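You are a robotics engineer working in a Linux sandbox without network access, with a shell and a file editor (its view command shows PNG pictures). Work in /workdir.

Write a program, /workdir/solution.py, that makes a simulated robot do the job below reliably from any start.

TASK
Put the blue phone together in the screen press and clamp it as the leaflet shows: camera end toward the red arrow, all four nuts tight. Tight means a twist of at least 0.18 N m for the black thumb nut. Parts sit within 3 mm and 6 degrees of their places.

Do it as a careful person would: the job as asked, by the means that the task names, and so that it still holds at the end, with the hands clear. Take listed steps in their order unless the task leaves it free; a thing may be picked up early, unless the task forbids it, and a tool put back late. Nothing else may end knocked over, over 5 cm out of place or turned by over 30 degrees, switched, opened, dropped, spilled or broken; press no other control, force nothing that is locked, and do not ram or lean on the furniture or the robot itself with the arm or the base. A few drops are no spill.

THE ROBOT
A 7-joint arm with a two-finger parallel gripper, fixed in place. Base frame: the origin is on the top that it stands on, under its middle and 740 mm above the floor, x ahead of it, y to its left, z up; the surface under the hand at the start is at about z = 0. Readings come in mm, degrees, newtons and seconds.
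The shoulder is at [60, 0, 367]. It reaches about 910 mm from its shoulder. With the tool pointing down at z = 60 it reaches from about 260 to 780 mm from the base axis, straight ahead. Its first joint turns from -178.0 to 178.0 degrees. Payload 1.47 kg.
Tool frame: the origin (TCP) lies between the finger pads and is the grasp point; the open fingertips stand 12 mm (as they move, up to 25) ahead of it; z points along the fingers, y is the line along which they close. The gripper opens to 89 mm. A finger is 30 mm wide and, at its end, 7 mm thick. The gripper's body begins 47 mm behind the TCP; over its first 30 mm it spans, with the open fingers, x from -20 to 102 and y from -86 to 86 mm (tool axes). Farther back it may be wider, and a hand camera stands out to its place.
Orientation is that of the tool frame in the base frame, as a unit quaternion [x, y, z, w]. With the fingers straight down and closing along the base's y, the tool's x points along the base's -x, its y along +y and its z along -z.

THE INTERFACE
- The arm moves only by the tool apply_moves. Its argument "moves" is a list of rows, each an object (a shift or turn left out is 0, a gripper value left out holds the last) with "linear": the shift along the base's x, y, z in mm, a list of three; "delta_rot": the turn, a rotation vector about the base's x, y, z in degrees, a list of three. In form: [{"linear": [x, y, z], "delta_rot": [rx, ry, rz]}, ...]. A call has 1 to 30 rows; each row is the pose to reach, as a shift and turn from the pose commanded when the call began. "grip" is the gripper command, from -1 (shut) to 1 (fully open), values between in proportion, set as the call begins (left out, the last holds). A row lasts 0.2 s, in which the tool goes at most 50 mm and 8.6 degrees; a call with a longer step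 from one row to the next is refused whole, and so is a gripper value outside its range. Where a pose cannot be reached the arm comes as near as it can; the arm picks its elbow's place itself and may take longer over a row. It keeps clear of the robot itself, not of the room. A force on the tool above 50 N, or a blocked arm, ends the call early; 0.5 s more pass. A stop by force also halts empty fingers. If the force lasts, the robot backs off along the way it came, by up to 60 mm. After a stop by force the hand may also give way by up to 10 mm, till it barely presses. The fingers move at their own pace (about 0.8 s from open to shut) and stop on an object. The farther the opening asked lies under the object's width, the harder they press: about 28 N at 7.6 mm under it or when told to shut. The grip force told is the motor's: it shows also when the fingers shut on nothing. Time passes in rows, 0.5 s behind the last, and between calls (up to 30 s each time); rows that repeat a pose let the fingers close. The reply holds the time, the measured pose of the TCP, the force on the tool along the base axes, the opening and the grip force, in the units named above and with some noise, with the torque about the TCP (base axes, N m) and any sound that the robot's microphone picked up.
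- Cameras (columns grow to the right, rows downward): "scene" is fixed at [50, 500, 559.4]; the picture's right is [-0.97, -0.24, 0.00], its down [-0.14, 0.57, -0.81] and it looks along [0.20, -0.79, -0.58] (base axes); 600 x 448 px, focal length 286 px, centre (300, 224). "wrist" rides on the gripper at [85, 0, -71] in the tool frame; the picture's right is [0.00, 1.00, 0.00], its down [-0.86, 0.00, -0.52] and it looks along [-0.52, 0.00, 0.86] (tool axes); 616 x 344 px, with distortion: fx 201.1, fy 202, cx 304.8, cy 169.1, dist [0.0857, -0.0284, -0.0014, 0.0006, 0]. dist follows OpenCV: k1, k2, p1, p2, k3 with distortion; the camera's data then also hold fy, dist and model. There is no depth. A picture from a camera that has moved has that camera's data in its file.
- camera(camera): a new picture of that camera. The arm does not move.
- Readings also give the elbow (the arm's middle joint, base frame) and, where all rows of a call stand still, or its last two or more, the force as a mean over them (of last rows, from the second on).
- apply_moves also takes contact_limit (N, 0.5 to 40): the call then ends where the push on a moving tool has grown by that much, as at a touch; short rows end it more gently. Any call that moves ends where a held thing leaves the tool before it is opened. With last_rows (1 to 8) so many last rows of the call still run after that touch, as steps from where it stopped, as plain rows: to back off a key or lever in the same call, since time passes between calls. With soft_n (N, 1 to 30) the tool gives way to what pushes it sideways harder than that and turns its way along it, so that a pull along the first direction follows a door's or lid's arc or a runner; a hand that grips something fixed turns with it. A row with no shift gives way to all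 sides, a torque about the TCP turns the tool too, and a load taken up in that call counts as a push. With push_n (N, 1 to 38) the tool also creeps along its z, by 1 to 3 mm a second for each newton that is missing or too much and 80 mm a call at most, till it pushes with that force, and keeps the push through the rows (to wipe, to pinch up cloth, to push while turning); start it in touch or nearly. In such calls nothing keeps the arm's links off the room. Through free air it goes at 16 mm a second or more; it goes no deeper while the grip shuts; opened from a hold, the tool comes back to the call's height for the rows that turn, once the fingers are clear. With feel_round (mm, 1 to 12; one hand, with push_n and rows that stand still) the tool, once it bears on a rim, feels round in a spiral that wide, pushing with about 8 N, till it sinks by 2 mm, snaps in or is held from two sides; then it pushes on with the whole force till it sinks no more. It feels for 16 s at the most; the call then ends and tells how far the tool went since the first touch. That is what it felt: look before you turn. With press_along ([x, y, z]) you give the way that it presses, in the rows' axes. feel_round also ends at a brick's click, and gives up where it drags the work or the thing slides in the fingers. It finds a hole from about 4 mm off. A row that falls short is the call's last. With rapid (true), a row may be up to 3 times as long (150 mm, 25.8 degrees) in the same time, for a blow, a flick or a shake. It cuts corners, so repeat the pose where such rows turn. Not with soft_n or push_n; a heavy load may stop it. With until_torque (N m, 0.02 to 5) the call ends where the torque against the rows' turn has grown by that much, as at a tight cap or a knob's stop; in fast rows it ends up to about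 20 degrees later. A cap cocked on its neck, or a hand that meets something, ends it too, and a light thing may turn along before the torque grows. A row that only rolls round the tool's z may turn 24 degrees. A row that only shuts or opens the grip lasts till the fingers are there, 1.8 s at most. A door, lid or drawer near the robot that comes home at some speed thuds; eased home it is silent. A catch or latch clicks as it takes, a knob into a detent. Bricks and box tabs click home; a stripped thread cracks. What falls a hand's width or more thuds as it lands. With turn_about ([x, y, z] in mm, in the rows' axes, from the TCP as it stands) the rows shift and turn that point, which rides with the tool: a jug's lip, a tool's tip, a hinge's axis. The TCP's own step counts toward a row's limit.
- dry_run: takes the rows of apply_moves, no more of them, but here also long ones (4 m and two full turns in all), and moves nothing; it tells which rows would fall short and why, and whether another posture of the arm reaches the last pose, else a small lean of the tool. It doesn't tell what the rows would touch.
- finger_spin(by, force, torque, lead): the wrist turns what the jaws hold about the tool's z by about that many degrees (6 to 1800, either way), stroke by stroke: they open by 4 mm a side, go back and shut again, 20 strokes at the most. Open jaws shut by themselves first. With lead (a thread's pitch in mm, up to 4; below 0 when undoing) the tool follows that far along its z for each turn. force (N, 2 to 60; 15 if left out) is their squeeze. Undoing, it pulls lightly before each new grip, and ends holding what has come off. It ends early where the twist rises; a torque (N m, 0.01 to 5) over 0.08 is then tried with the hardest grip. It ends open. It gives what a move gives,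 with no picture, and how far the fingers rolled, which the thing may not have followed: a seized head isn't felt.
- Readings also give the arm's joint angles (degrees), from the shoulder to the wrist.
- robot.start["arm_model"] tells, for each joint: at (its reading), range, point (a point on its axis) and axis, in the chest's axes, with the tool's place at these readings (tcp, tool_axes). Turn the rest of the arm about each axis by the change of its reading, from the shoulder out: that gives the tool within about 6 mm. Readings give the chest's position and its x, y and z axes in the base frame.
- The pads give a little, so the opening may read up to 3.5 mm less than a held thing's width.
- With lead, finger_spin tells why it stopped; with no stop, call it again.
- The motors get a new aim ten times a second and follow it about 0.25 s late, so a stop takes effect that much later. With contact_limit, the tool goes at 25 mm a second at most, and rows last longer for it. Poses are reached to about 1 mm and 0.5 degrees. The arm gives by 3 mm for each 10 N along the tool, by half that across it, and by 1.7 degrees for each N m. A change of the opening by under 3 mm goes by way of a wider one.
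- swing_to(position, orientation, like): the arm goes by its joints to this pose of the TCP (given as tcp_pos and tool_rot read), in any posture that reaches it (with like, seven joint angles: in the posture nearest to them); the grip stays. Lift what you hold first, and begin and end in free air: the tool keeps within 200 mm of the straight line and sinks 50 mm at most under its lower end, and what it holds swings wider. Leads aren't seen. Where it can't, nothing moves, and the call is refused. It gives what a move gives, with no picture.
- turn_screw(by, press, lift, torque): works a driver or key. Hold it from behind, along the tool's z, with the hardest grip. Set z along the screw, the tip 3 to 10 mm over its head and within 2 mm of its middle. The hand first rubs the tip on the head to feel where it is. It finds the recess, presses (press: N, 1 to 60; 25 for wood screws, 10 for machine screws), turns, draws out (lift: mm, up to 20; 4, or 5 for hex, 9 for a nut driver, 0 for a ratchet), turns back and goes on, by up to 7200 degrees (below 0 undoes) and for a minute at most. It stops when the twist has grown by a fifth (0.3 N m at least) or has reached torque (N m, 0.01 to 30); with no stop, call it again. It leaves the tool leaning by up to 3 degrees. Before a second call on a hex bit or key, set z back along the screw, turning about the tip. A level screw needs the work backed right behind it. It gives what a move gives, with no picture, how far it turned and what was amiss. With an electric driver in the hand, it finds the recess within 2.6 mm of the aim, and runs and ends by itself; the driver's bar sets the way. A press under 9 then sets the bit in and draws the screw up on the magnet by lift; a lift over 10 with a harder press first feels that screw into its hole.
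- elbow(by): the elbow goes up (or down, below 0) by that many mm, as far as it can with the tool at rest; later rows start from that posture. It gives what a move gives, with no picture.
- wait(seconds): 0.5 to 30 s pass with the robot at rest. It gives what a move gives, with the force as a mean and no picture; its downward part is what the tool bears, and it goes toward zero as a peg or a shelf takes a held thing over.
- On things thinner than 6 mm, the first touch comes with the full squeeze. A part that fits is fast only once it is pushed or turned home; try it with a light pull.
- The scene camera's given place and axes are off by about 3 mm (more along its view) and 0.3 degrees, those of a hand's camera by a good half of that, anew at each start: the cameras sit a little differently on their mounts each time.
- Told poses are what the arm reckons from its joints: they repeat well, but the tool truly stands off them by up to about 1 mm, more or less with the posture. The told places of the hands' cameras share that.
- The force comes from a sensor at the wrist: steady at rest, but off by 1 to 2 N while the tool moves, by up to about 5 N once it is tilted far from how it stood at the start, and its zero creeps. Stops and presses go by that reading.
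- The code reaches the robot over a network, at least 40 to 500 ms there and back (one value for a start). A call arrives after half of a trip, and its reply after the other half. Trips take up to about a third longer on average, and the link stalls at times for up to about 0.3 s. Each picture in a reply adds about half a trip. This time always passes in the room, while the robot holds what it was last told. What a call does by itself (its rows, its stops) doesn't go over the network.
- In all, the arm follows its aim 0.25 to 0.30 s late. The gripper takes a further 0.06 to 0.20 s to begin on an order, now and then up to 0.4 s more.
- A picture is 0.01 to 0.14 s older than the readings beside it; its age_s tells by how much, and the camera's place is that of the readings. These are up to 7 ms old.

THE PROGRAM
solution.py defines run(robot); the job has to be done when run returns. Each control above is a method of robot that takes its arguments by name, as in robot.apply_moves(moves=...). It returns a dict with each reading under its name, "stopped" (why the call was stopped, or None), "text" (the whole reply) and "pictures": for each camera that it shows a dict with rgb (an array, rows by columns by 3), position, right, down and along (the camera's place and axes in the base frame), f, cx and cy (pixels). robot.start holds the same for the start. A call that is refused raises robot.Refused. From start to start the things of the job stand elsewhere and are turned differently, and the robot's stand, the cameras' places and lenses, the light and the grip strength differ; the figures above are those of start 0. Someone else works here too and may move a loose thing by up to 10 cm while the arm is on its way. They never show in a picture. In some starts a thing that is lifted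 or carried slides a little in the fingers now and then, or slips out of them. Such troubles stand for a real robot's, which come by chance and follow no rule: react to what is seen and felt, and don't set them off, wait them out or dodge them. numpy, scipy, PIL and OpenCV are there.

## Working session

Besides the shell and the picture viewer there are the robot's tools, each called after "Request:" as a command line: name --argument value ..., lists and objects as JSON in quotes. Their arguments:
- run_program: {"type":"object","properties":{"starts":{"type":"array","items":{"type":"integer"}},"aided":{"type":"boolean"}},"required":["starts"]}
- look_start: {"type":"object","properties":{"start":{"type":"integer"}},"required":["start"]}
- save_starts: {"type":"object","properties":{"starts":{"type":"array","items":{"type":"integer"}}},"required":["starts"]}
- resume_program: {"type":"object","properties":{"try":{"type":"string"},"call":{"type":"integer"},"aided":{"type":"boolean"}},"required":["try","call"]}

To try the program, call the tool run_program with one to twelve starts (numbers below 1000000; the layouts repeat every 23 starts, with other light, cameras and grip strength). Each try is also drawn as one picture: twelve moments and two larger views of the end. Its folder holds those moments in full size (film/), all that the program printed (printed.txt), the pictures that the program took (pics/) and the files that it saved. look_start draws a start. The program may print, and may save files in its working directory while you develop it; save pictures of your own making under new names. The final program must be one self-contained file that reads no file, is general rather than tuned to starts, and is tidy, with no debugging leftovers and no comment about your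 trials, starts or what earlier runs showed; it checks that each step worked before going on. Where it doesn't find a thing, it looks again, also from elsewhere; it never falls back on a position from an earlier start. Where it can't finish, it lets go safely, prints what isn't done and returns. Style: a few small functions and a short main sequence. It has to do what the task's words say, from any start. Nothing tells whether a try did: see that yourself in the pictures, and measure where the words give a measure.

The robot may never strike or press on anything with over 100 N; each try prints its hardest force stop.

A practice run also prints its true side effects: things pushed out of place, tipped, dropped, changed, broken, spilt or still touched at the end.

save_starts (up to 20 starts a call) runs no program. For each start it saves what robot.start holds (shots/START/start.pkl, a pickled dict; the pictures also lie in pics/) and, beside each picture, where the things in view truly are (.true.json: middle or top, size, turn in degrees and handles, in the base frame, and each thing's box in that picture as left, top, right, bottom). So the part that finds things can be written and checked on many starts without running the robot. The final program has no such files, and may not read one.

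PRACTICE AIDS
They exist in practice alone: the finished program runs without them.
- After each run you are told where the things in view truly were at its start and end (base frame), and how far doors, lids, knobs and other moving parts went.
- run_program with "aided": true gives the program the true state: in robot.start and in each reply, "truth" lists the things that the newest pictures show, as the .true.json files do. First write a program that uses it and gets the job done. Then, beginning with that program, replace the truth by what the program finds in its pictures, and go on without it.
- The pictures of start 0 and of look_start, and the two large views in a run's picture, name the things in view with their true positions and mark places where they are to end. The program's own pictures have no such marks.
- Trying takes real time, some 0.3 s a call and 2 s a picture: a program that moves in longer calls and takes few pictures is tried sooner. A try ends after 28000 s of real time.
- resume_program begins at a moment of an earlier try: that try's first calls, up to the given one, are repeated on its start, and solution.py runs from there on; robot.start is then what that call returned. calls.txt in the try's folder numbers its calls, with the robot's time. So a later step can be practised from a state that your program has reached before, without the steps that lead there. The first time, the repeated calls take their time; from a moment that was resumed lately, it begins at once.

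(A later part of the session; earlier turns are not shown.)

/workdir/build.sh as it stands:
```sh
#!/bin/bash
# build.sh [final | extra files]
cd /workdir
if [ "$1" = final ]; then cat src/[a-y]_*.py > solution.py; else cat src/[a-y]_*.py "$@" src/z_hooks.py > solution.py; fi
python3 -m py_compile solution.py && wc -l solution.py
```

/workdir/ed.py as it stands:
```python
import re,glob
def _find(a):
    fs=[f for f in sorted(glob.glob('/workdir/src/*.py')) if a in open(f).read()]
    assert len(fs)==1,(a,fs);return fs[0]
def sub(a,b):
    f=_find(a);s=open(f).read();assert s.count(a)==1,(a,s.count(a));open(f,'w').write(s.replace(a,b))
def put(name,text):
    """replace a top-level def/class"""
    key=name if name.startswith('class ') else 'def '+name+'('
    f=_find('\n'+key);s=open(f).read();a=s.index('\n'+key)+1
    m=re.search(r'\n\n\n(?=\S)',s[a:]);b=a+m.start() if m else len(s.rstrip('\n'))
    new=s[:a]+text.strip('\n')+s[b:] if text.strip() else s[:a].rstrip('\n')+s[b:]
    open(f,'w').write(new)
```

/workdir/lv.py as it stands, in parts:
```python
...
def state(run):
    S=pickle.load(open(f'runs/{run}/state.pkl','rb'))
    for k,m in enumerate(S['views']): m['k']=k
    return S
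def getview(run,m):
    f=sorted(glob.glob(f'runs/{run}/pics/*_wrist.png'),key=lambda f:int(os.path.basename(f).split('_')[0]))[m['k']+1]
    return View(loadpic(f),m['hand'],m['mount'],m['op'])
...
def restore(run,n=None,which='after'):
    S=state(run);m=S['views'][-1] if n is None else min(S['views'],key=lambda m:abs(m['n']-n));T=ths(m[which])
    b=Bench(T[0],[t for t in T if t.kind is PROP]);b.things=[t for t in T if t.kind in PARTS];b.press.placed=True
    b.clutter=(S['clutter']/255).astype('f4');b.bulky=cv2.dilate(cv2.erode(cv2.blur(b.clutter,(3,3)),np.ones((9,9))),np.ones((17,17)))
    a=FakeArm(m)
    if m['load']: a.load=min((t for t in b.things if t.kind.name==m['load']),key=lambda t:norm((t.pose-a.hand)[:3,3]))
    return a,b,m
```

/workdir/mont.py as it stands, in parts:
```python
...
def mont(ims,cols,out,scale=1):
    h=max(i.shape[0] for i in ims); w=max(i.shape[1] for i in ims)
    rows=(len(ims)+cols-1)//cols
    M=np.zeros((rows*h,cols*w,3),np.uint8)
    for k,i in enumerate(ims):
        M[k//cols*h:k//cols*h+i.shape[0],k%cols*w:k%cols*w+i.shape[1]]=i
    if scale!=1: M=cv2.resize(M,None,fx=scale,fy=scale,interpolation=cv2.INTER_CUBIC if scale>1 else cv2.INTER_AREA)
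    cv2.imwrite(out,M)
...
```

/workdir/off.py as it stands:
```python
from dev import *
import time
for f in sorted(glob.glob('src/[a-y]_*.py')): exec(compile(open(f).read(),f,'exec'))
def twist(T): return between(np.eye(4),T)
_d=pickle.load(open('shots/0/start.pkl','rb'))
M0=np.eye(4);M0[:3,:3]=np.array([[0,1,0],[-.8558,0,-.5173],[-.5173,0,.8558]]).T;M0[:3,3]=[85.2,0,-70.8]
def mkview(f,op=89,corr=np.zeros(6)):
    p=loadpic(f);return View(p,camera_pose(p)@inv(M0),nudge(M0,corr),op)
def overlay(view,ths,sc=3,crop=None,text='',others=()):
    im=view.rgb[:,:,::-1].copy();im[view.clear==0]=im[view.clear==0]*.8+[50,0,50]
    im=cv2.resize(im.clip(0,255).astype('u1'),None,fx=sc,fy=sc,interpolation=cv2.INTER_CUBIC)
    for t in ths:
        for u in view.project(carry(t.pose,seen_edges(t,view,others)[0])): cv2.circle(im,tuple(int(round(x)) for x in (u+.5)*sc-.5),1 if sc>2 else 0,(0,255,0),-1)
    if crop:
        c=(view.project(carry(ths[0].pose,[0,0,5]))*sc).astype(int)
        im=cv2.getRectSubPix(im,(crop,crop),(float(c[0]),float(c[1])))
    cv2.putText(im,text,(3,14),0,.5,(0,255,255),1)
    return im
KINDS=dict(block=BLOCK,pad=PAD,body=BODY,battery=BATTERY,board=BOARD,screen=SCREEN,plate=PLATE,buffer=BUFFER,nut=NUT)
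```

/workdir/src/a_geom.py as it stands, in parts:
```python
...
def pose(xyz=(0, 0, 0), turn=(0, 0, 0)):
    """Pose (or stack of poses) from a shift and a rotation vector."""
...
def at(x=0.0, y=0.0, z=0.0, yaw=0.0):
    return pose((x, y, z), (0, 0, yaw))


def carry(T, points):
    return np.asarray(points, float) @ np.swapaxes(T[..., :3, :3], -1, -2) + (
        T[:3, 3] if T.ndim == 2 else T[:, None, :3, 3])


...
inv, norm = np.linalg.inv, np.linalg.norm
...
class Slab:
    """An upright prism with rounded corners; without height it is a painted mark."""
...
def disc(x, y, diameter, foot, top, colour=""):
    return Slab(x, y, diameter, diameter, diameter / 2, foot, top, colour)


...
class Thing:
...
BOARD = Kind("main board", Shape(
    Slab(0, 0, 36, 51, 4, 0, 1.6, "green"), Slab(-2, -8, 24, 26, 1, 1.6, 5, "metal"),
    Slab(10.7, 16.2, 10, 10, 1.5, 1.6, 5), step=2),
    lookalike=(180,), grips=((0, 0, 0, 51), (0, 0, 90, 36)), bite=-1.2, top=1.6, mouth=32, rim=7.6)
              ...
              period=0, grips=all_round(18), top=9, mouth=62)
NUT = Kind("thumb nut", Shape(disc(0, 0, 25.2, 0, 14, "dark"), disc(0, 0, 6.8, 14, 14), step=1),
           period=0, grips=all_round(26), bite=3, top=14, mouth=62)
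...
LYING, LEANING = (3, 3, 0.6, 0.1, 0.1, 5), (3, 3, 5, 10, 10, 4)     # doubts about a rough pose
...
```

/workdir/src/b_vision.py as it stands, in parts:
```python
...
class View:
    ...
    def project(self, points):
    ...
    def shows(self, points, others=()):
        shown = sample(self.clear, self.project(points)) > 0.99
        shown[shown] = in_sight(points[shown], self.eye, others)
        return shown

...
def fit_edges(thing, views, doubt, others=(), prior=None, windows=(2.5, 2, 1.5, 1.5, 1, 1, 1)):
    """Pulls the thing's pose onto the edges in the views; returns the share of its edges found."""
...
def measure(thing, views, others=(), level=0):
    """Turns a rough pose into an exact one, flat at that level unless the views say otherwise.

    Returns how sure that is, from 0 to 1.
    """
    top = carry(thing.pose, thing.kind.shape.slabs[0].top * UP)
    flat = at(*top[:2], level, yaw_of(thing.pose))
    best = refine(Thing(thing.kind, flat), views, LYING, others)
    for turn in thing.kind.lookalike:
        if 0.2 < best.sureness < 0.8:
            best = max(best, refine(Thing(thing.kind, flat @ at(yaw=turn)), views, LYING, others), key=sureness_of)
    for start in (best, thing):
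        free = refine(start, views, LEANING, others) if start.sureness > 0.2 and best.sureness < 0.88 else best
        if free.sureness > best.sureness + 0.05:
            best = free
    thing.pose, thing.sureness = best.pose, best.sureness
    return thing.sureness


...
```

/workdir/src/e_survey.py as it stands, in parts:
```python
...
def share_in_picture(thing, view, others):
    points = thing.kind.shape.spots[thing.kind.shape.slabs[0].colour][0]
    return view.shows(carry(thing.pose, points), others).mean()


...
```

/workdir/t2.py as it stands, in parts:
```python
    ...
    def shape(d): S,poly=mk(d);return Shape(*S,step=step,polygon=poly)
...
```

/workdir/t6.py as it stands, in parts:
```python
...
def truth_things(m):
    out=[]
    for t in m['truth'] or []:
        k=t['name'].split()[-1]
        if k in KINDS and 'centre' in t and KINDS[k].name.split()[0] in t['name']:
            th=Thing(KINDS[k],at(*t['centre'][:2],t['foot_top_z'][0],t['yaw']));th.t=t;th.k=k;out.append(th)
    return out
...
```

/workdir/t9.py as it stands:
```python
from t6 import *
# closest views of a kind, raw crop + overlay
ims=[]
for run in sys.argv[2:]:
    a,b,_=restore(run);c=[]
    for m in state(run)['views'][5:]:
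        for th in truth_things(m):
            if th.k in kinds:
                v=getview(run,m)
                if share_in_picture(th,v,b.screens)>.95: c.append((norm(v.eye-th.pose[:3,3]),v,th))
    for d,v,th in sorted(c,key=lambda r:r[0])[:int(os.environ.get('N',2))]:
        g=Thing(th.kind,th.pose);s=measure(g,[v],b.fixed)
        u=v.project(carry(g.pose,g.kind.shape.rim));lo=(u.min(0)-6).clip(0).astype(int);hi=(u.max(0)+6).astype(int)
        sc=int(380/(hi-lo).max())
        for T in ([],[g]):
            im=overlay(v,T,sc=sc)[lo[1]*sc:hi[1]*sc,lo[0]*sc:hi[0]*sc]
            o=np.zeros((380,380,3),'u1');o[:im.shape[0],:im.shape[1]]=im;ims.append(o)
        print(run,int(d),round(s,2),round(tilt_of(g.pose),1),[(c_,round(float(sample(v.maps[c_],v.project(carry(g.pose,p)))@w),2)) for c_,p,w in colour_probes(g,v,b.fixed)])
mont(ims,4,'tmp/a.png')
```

View /workdir/tmp/a.png

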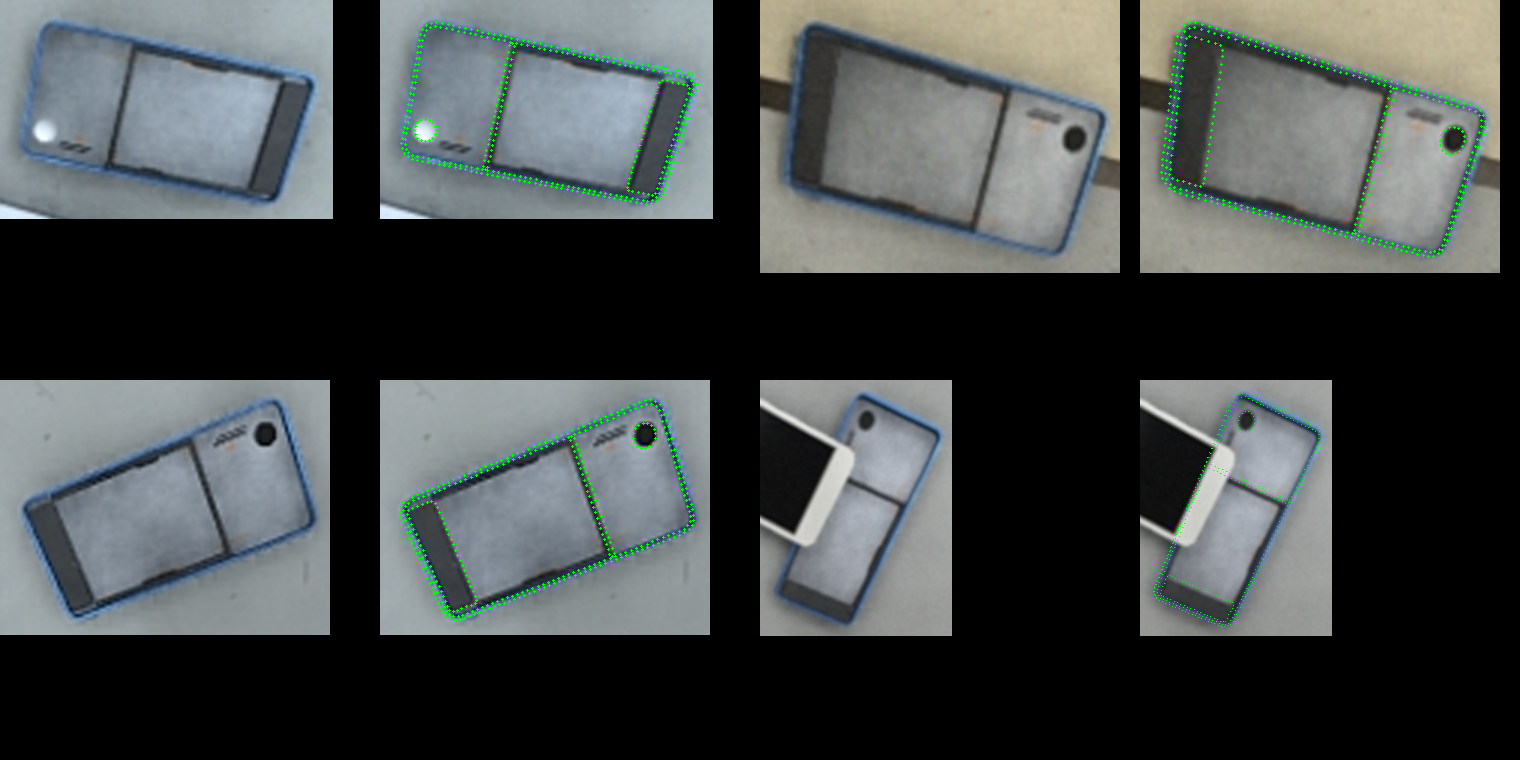

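```bash
cd /workdir && N=1 python3 t9.py nut 013_start0 013_start3 013_start11 012_start5
```

```text
013_start0 283 0.93 0.0 [('dark', 0.93)]
013_start3 287 0.89 10.2 [('dark', 0.86)]
013_start11 285 0.88 0.0 [('dark', 0.93)]
012_start5 281 0.93 0.0 [('dark', 0.9)]
```

View /workdir/tmp/a.png

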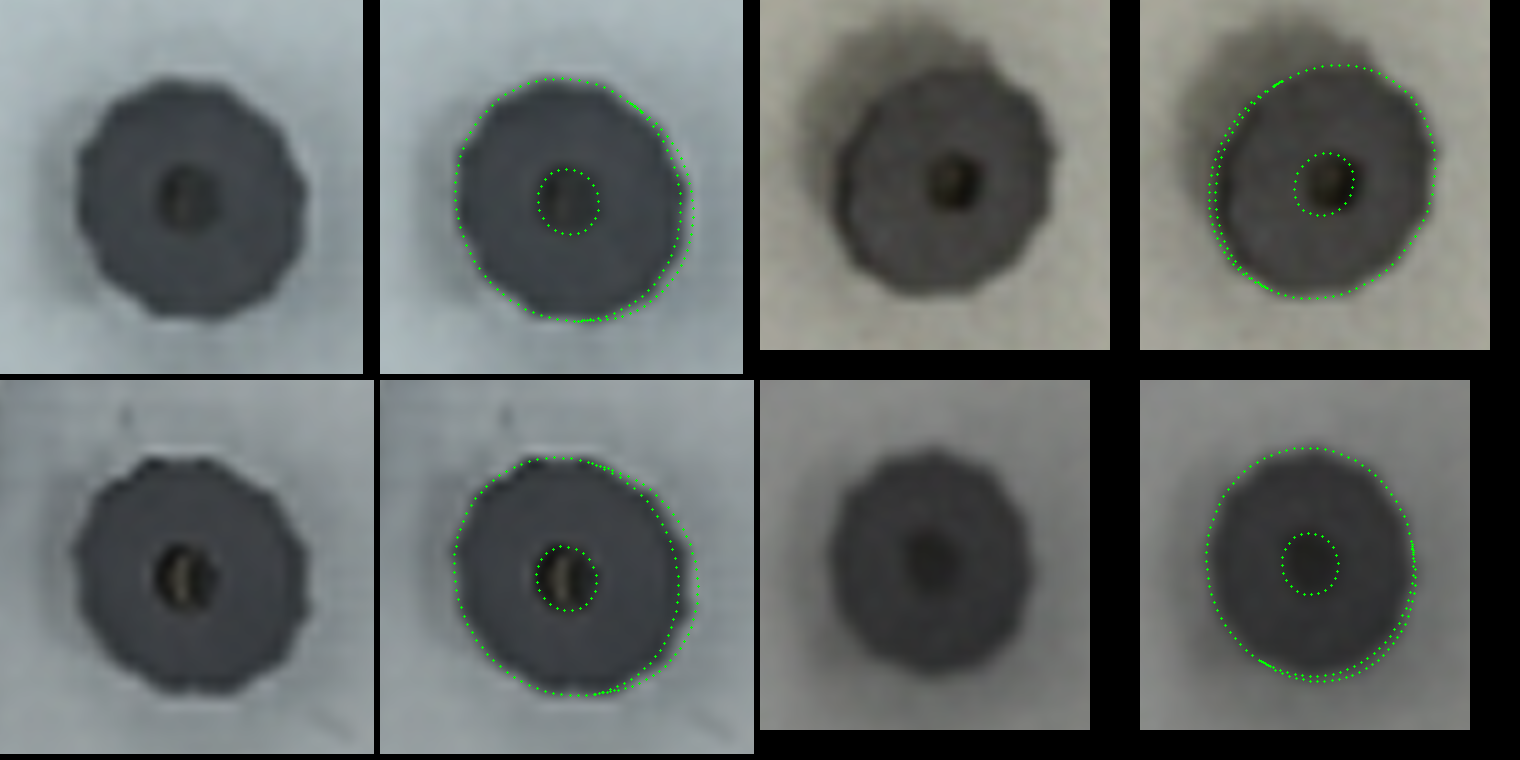

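```bash
cd /workdir && cat > t10.py <<'EOF'
from t6 import *
ims=[];c=[]
for run in sys.argv[2:]:
    a,b,_=restore(run)
    for m in state(run)['views'][5:]:
        for th in truth_things(m):
            if th.k in kinds:
                v=getview(run,m);r=v.eye-th.pose[:3,3]
                if share_in_picture(th,v,b.screens)>.95 and r[2]/norm(r)<.72: c.append((norm(r),v,th))
for d,v,th in sorted(c,key=lambda r:r[0])[:4]:
        g=Thing(th.kind,th.pose);fit_edges(g,[v],LYING)
        u=v.project(carry(g.pose,g.kind.shape.rim));lo=(u.min(0)-6).clip(0).astype(int);hi=(u.max(0)+6).astype(int)
        sc=int(380/(hi-lo).max())
        for T in ([],[g]):
            v.rgb=v.rgb*(1.8 if not T else 1)
            im=overlay(v,T,sc=sc)[lo[1]*sc:hi[1]*sc,lo[0]*sc:hi[0]*sc]
            o=np.zeros((380,380,3),'u1');o[:im.shape[0],:im.shape[1]]=im;ims.append(o)
        print(int(d),v.eye-th.pose[:3,3])
mont(ims,4,'tmp/a.png')
EOF
python3 t10.py nut 013_start0 013_start3 013_start11 012_start5
```

```text
300 [-220.73  -32.25  201.97]
321 [-245.48  -54.48  200.5 ]
334 [-217.49  155.15  200.61]
344 [-276.58  -43.4   200.05]
```

View /workdir/tmp/a.png

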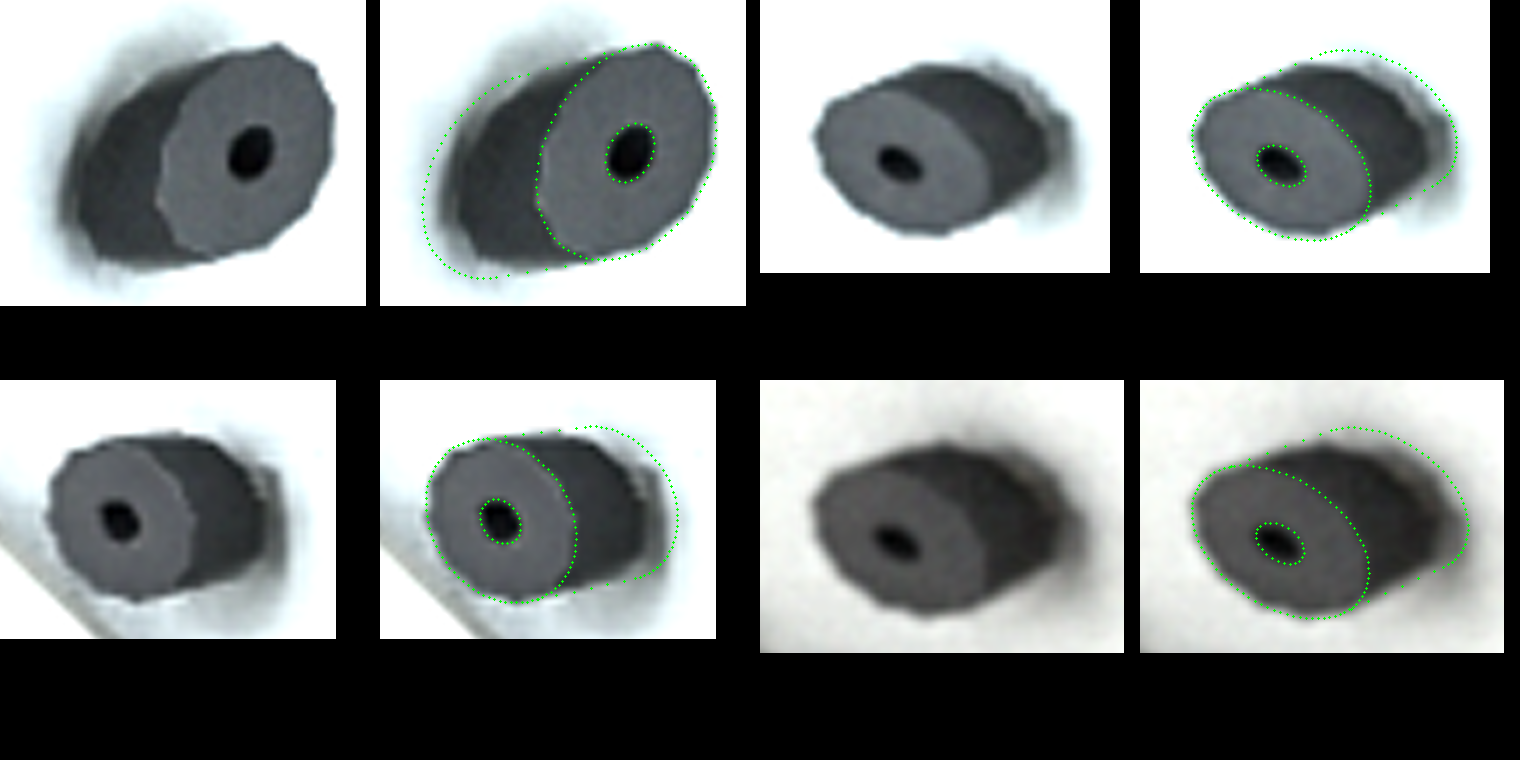

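```bash
cd /workdir && python3 - <<'EOF'
from ed import *
sub('disc(0, 0, 25.2, 0, 14, "dark"), disc(0, 0, 6.8, 14, 14)','disc(0, 0, 25.4, 4, 14, "dark"), disc(0, 0, 13, 0, 4), disc(0, 0, 6.8, 14, 14)')
EOF
python3 t6.py nut 013_start0 013_start3 013_start11 012_start5; python3 - <<'EOF'
import os;os.chdir('/workdir')
from off import *
fs=sorted(glob.glob('runs/007_start11/pics/*_wrist.png'))[9:]+sorted(glob.glob('runs/005_start11/pics/*_wrist.png'))[9:];corr=np.array([-0.85, -0.13, -3.03, 0.01, 0.28, -0.16])
c=np.array((426.9,-601.3,0,-78.2));V=[]
for f in fs:
    v=mkview(f,corr=corr);r=v.eye-c[:3]
    if norm(r)<260 and v.shows(np.array([c[:3]],float))[0]: V.append((norm(r),r,v,f))
V=sorted(V,key=lambda r:r[0]);ims=[]
for d,r,v,f in V[:: max(1,len(V)//4)][:4]:
    print(f,r.round())
    g=Thing(BOARD,at(*c));fit_edges(g,[v],LYING)
    u=v.project(carry(g.pose,g.kind.shape.rim));lo=(u.min(0)-6).clip(0).astype(int);hi=(u.max(0)+6).astype(int)
    sc=int(380/(hi-lo).max())
    for T in ([],[g]):
        im=overlay(v,T,sc=sc)[lo[1]*sc:hi[1]*sc,lo[0]*sc:hi[0]*sc]
        o=np.zeros((380,380,3),'u1');o[:im.shape[0],:im.shape[1]]=im;ims.append(o)
mont(ims,4,'tmp/a.png')
EOF
```

```text
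nut 16 s 0.47/0.86 med [ 0.64 -0.05  0.    0.    0.16] max [ 1.39  0.49  0.   12.46] tilted 6
runs/007_start11/pics/098_wrist.png [ 20. -13. 113.]
runs/007_start11/pics/100_wrist.png [ 50. -31. 114.]
runs/005_start11/pics/074_wrist.png [-59. -87. 115.]
runs/005_start11/pics/067_wrist.png [-131.  -45.  116.]
```

View /workdir/tmp/a.png

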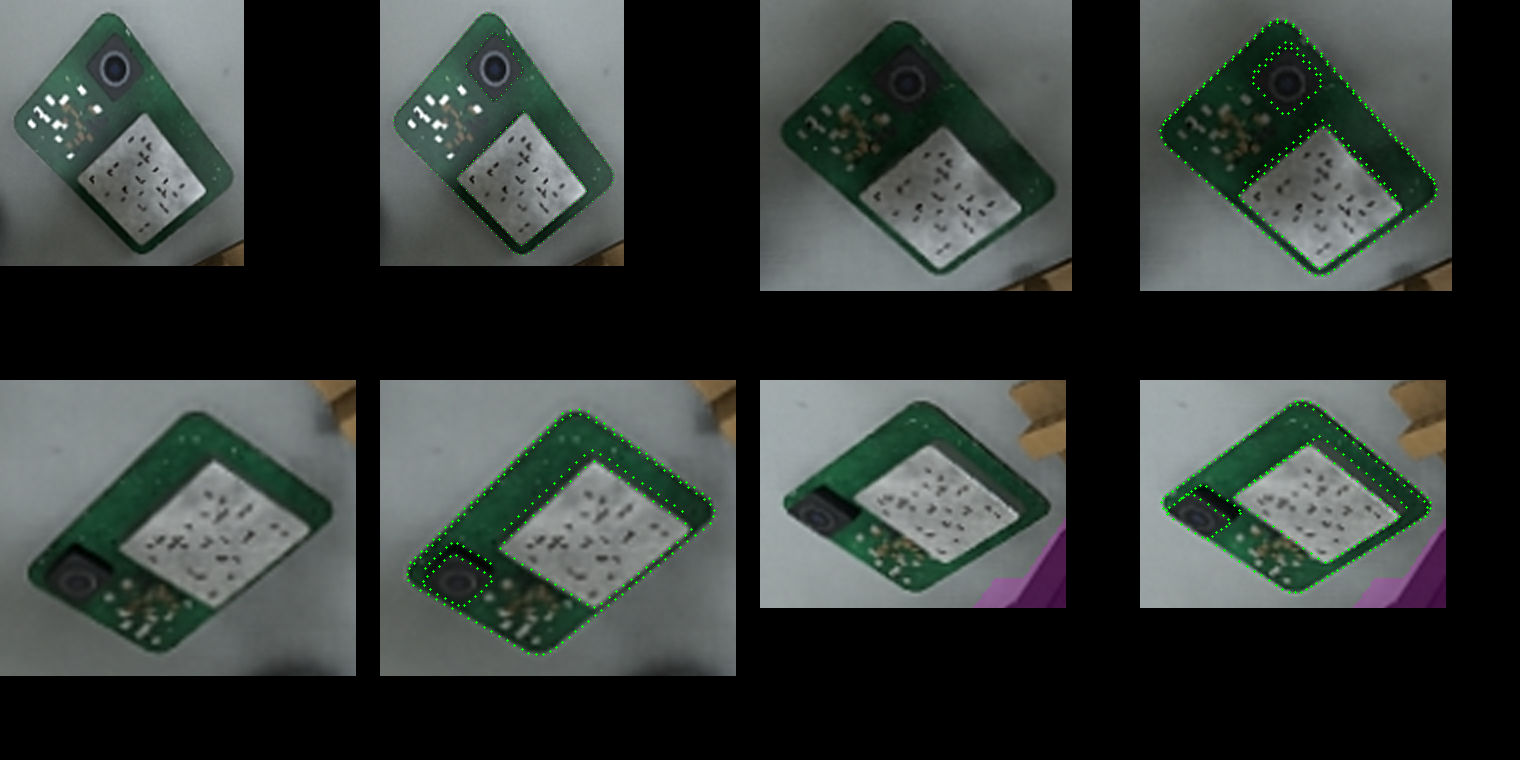

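```bash
cd /workdir && python3 - <<'EOF'
from ed import *
sub('Slab(-2, -8, 24, 26, 1, 1.6, 5, "metal")','Slab(-2, -8, 24, 26, 1, 2.6, 4.8, "metal")')
sub('if free.sureness > best.sureness + 0.05:','if free.sureness > best.sureness + (0.05 if thing.kind.shape.size > 25 else 0.2):')
EOF
./build.sh
```

```text
1433 solution.py
```

Request:
run_program --starts '[3,7]' --aided true

```text
start 3: the program ran to its end; ended at 790 s after 312 calls; force stops 4, the hardest at 66 N; side effects: none; picture: runs/014_start3/film.png
truly, at the start (base frame, mm): cream corner block middle [160.0, 465.0, 11.0], turned -14.0 degrees; cream corner block middle [379.0, 465.0, 11.0], turned 105.0 degrees; cream corner block middle [524.0, 401.0, 11.0], turned -3.0 degrees; cream corner block middle [375.0, 392.0, 11.0], turned 73.0 degrees; red press pad middle [242.0, 308.0, 4.0], turned -14.0 degrees; red press pad middle [263.0, 399.0, 4.0], turned 2.0 degrees; blue phone body middle [285.0, -185.0, 4.0], turned 178.0 degrees; small main board middle [372.0, -97.0, 12.0], turned -85.0 degrees; slim black battery middle [392.0, 6.0, 10.0], turned -97.0 degrees; white touch screen middle [231.0, -102.0, 10.0], turned 3.0 degrees; clear press plate middle [389.0, 178.0, 16.0], turned -98.0 degrees; yellow buffer middle [73.0, 448.0, 5.0], turned 87.0 degrees; yellow buffer middle [353.0, 325.0, 5.0], turned -3.0 degrees; yellow buffer middle [439.0, 405.0, 5.0], turned -12.0 degrees; yellow buffer middle [120.0, 252.0, 5.0], turned -170.0 degrees; black thumb nut middle [434.0, -66.0, 7.0], turned 144.0 degrees
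truly, at the end (base frame, mm): cream corner block middle [89.0, 304.0, 11.0], turned 66.0 degrees; cream corner block middle [202.0, 211.0, 23.0], turned 95.0 degrees; cream corner block middle [68.0, 280.0, 14.0], turned -159.0 degrees; cream corner block middle [267.0, 86.0, 23.0], turned -88.0 degrees; red press pad middle [242.0, 308.0, 4.0], turned -14.0 degrees; red press pad middle [263.0, 399.0, 4.0], turned 2.0 degrees; blue phone body middle [285.0, -185.0, 4.0], turned 178.0 degrees; small main board middle [372.0, -97.0, 12.0], turned -85.0 degrees; slim black battery middle [392.0, 6.0, 10.0], turned -97.0 degrees; white touch screen middle [231.0, -102.0, 10.0], turned 3.0 degrees; clear press plate middle [389.0, 178.0, 16.0], turned -98.0 degrees; yellow buffer middle [73.0, 448.0, 5.0], turned 87.0 degrees; yellow buffer middle [353.0, 325.0, 5.0], turned -3.0 degrees; yellow buffer middle [439.0, 405.0, 5.0], turned -12.0 degrees; yellow buffer middle [120.0, 252.0, 5.0], turned -170.0 degrees; black thumb nut middle [434.0, -66.0, 7.0], turned 144.0 degrees
[168] the corner block is not where it was
[180] the arm did not arrive: stopped in row 29: the force on the tool passed its limit at 50 N (the readings are from after the stop); the commanded pose is now the measured one
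[231] the corner block does not go in
[253] the arm did not arrive: stopped in row 23: the force on the tool passed its limit at 66 N (the readings are from after the stop); the commanded pose is now the measured one
[272] the arm did not arrive: None
[283] the corner block slipped out of the fingers
[302] the arm did not arrive: None
[307] the corner block slipped out of the fingers
Not done: corner block, corner block, corner block, press pad, phone body, battery, main board, touch screen, press pad, press plate, buffer, buffer, buffer, buffer, thumb nut, thumb nut, thumb nut, thumb nut (the corner block slipped out of the fingers).
calls 312 cpu 232

start 7: the program ran to its end; ended at 1257 s after 457 calls; force stops 2, the hardest at 50 N; side effects: none; picture: runs/014_start7/film.png
truly, at the start (base frame, mm): cream corner block middle [354.0, 164.0, 11.0], turned 130.0 degrees; cream corner block middle [336.0, 115.0, 11.0], turned 130.0 degrees; cream corner block middle [400.0, 145.0, 11.0], turned 40.0 degrees; cream corner block middle [370.0, 313.0, 11.0], turned -67.0 degrees; red press pad middle [266.0, -158.0, 4.0], turned -153.0 degrees; red press pad middle [263.0, 6.0, 4.0], turned 60.0 degrees; blue phone body middle [569.0, -197.0, 4.0], turned -141.0 degrees; small main board middle [714.0, -176.0, 8.0], turned -25.0 degrees; slim black battery middle [630.0, -95.0, 11.0], turned -47.0 degrees; white touch screen middle [599.0, -260.0, 10.0], turned 45.0 degrees; clear press plate middle [527.0, 18.0, 16.0], turned -45.0 degrees; yellow buffer middle [600.0, 55.0, 5.0], turned 119.0 degrees; yellow buffer middle [479.0, -191.0, 5.0], turned 178.0 degrees; yellow buffer middle [253.0, 216.0, 5.0], turned 32.0 degrees;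 yellow buffer middle [368.0, 45.0, 5.0], turned 39.0 degrees; black thumb nut middle [667.0, -30.0, 7.0], turned -38.0 degrees
truly, at the end (base frame, mm): cream corner block middle [482.0, -104.0, 23.0], turned -44.0 degrees; cream corner block middle [360.0, -59.0, 23.0], turned 138.0 degrees; cream corner block middle [443.0, -142.0, 23.0], turned -136.0 degrees; cream corner block middle [399.0, -20.0, 23.0], turned 45.0 degrees; red press pad middle [421.0, -81.0, 16.0], turned -45.0 degrees; red press pad middle [263.0, 6.0, 4.0], turned 60.0 degrees; blue phone body middle [422.0, -81.0, 24.0], turned -45.0 degrees; small main board middle [482.0, -291.0, 3.0], turned -94.0 degrees; slim black battery middle [413.0, -72.0, 24.0], turned -45.0 degrees; white touch screen middle [598.0, -257.0, 10.0], turned 45.0 degrees; clear press plate middle [527.0, 18.0, 16.0], turned -45.0 degrees; yellow buffer middle [479.0, -191.0, 5.0], turned 178.0 degrees; yellow buffer middle [253.0, 216.0, 5.0], turned 32.0 degrees; black thumb nut middle [754.0, -104.0, 7.0], turned 73.0 degrees; white charging lead middle [715.0, -423.0, 2.0]; small white plug middle [765.0, -331.0, 4.0], turned -45.0 degrees
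[203] the arm did not arrive: stopped in row 2: the force on the tool passed its limit at 50 N (the readings are from after the stop); the commanded pose is now the measured one
[223] the arm did not arrive: stopped in row 9: the force on the tool passed its limit at 50 N (the readings are from after the stop); the commanded pose is now the measured one
[358] the fingers missed the main board
[370] the fingers missed the main board
[383] the fingers missed the main board
[395] the fingers missed the main board
[407] the fingers missed the main board
[420] the fingers missed the main board
[433] the fingers missed the main board
[445] the fingers missed the main board
[457] the fingers missed the main board
Not done: main board, touch screen, press pad, press plate, buffer, buffer, buffer, buffer, thumb nut, thumb nut, thumb nut, thumb nut (the fingers missed the main board).
calls 457 cpu 327
```

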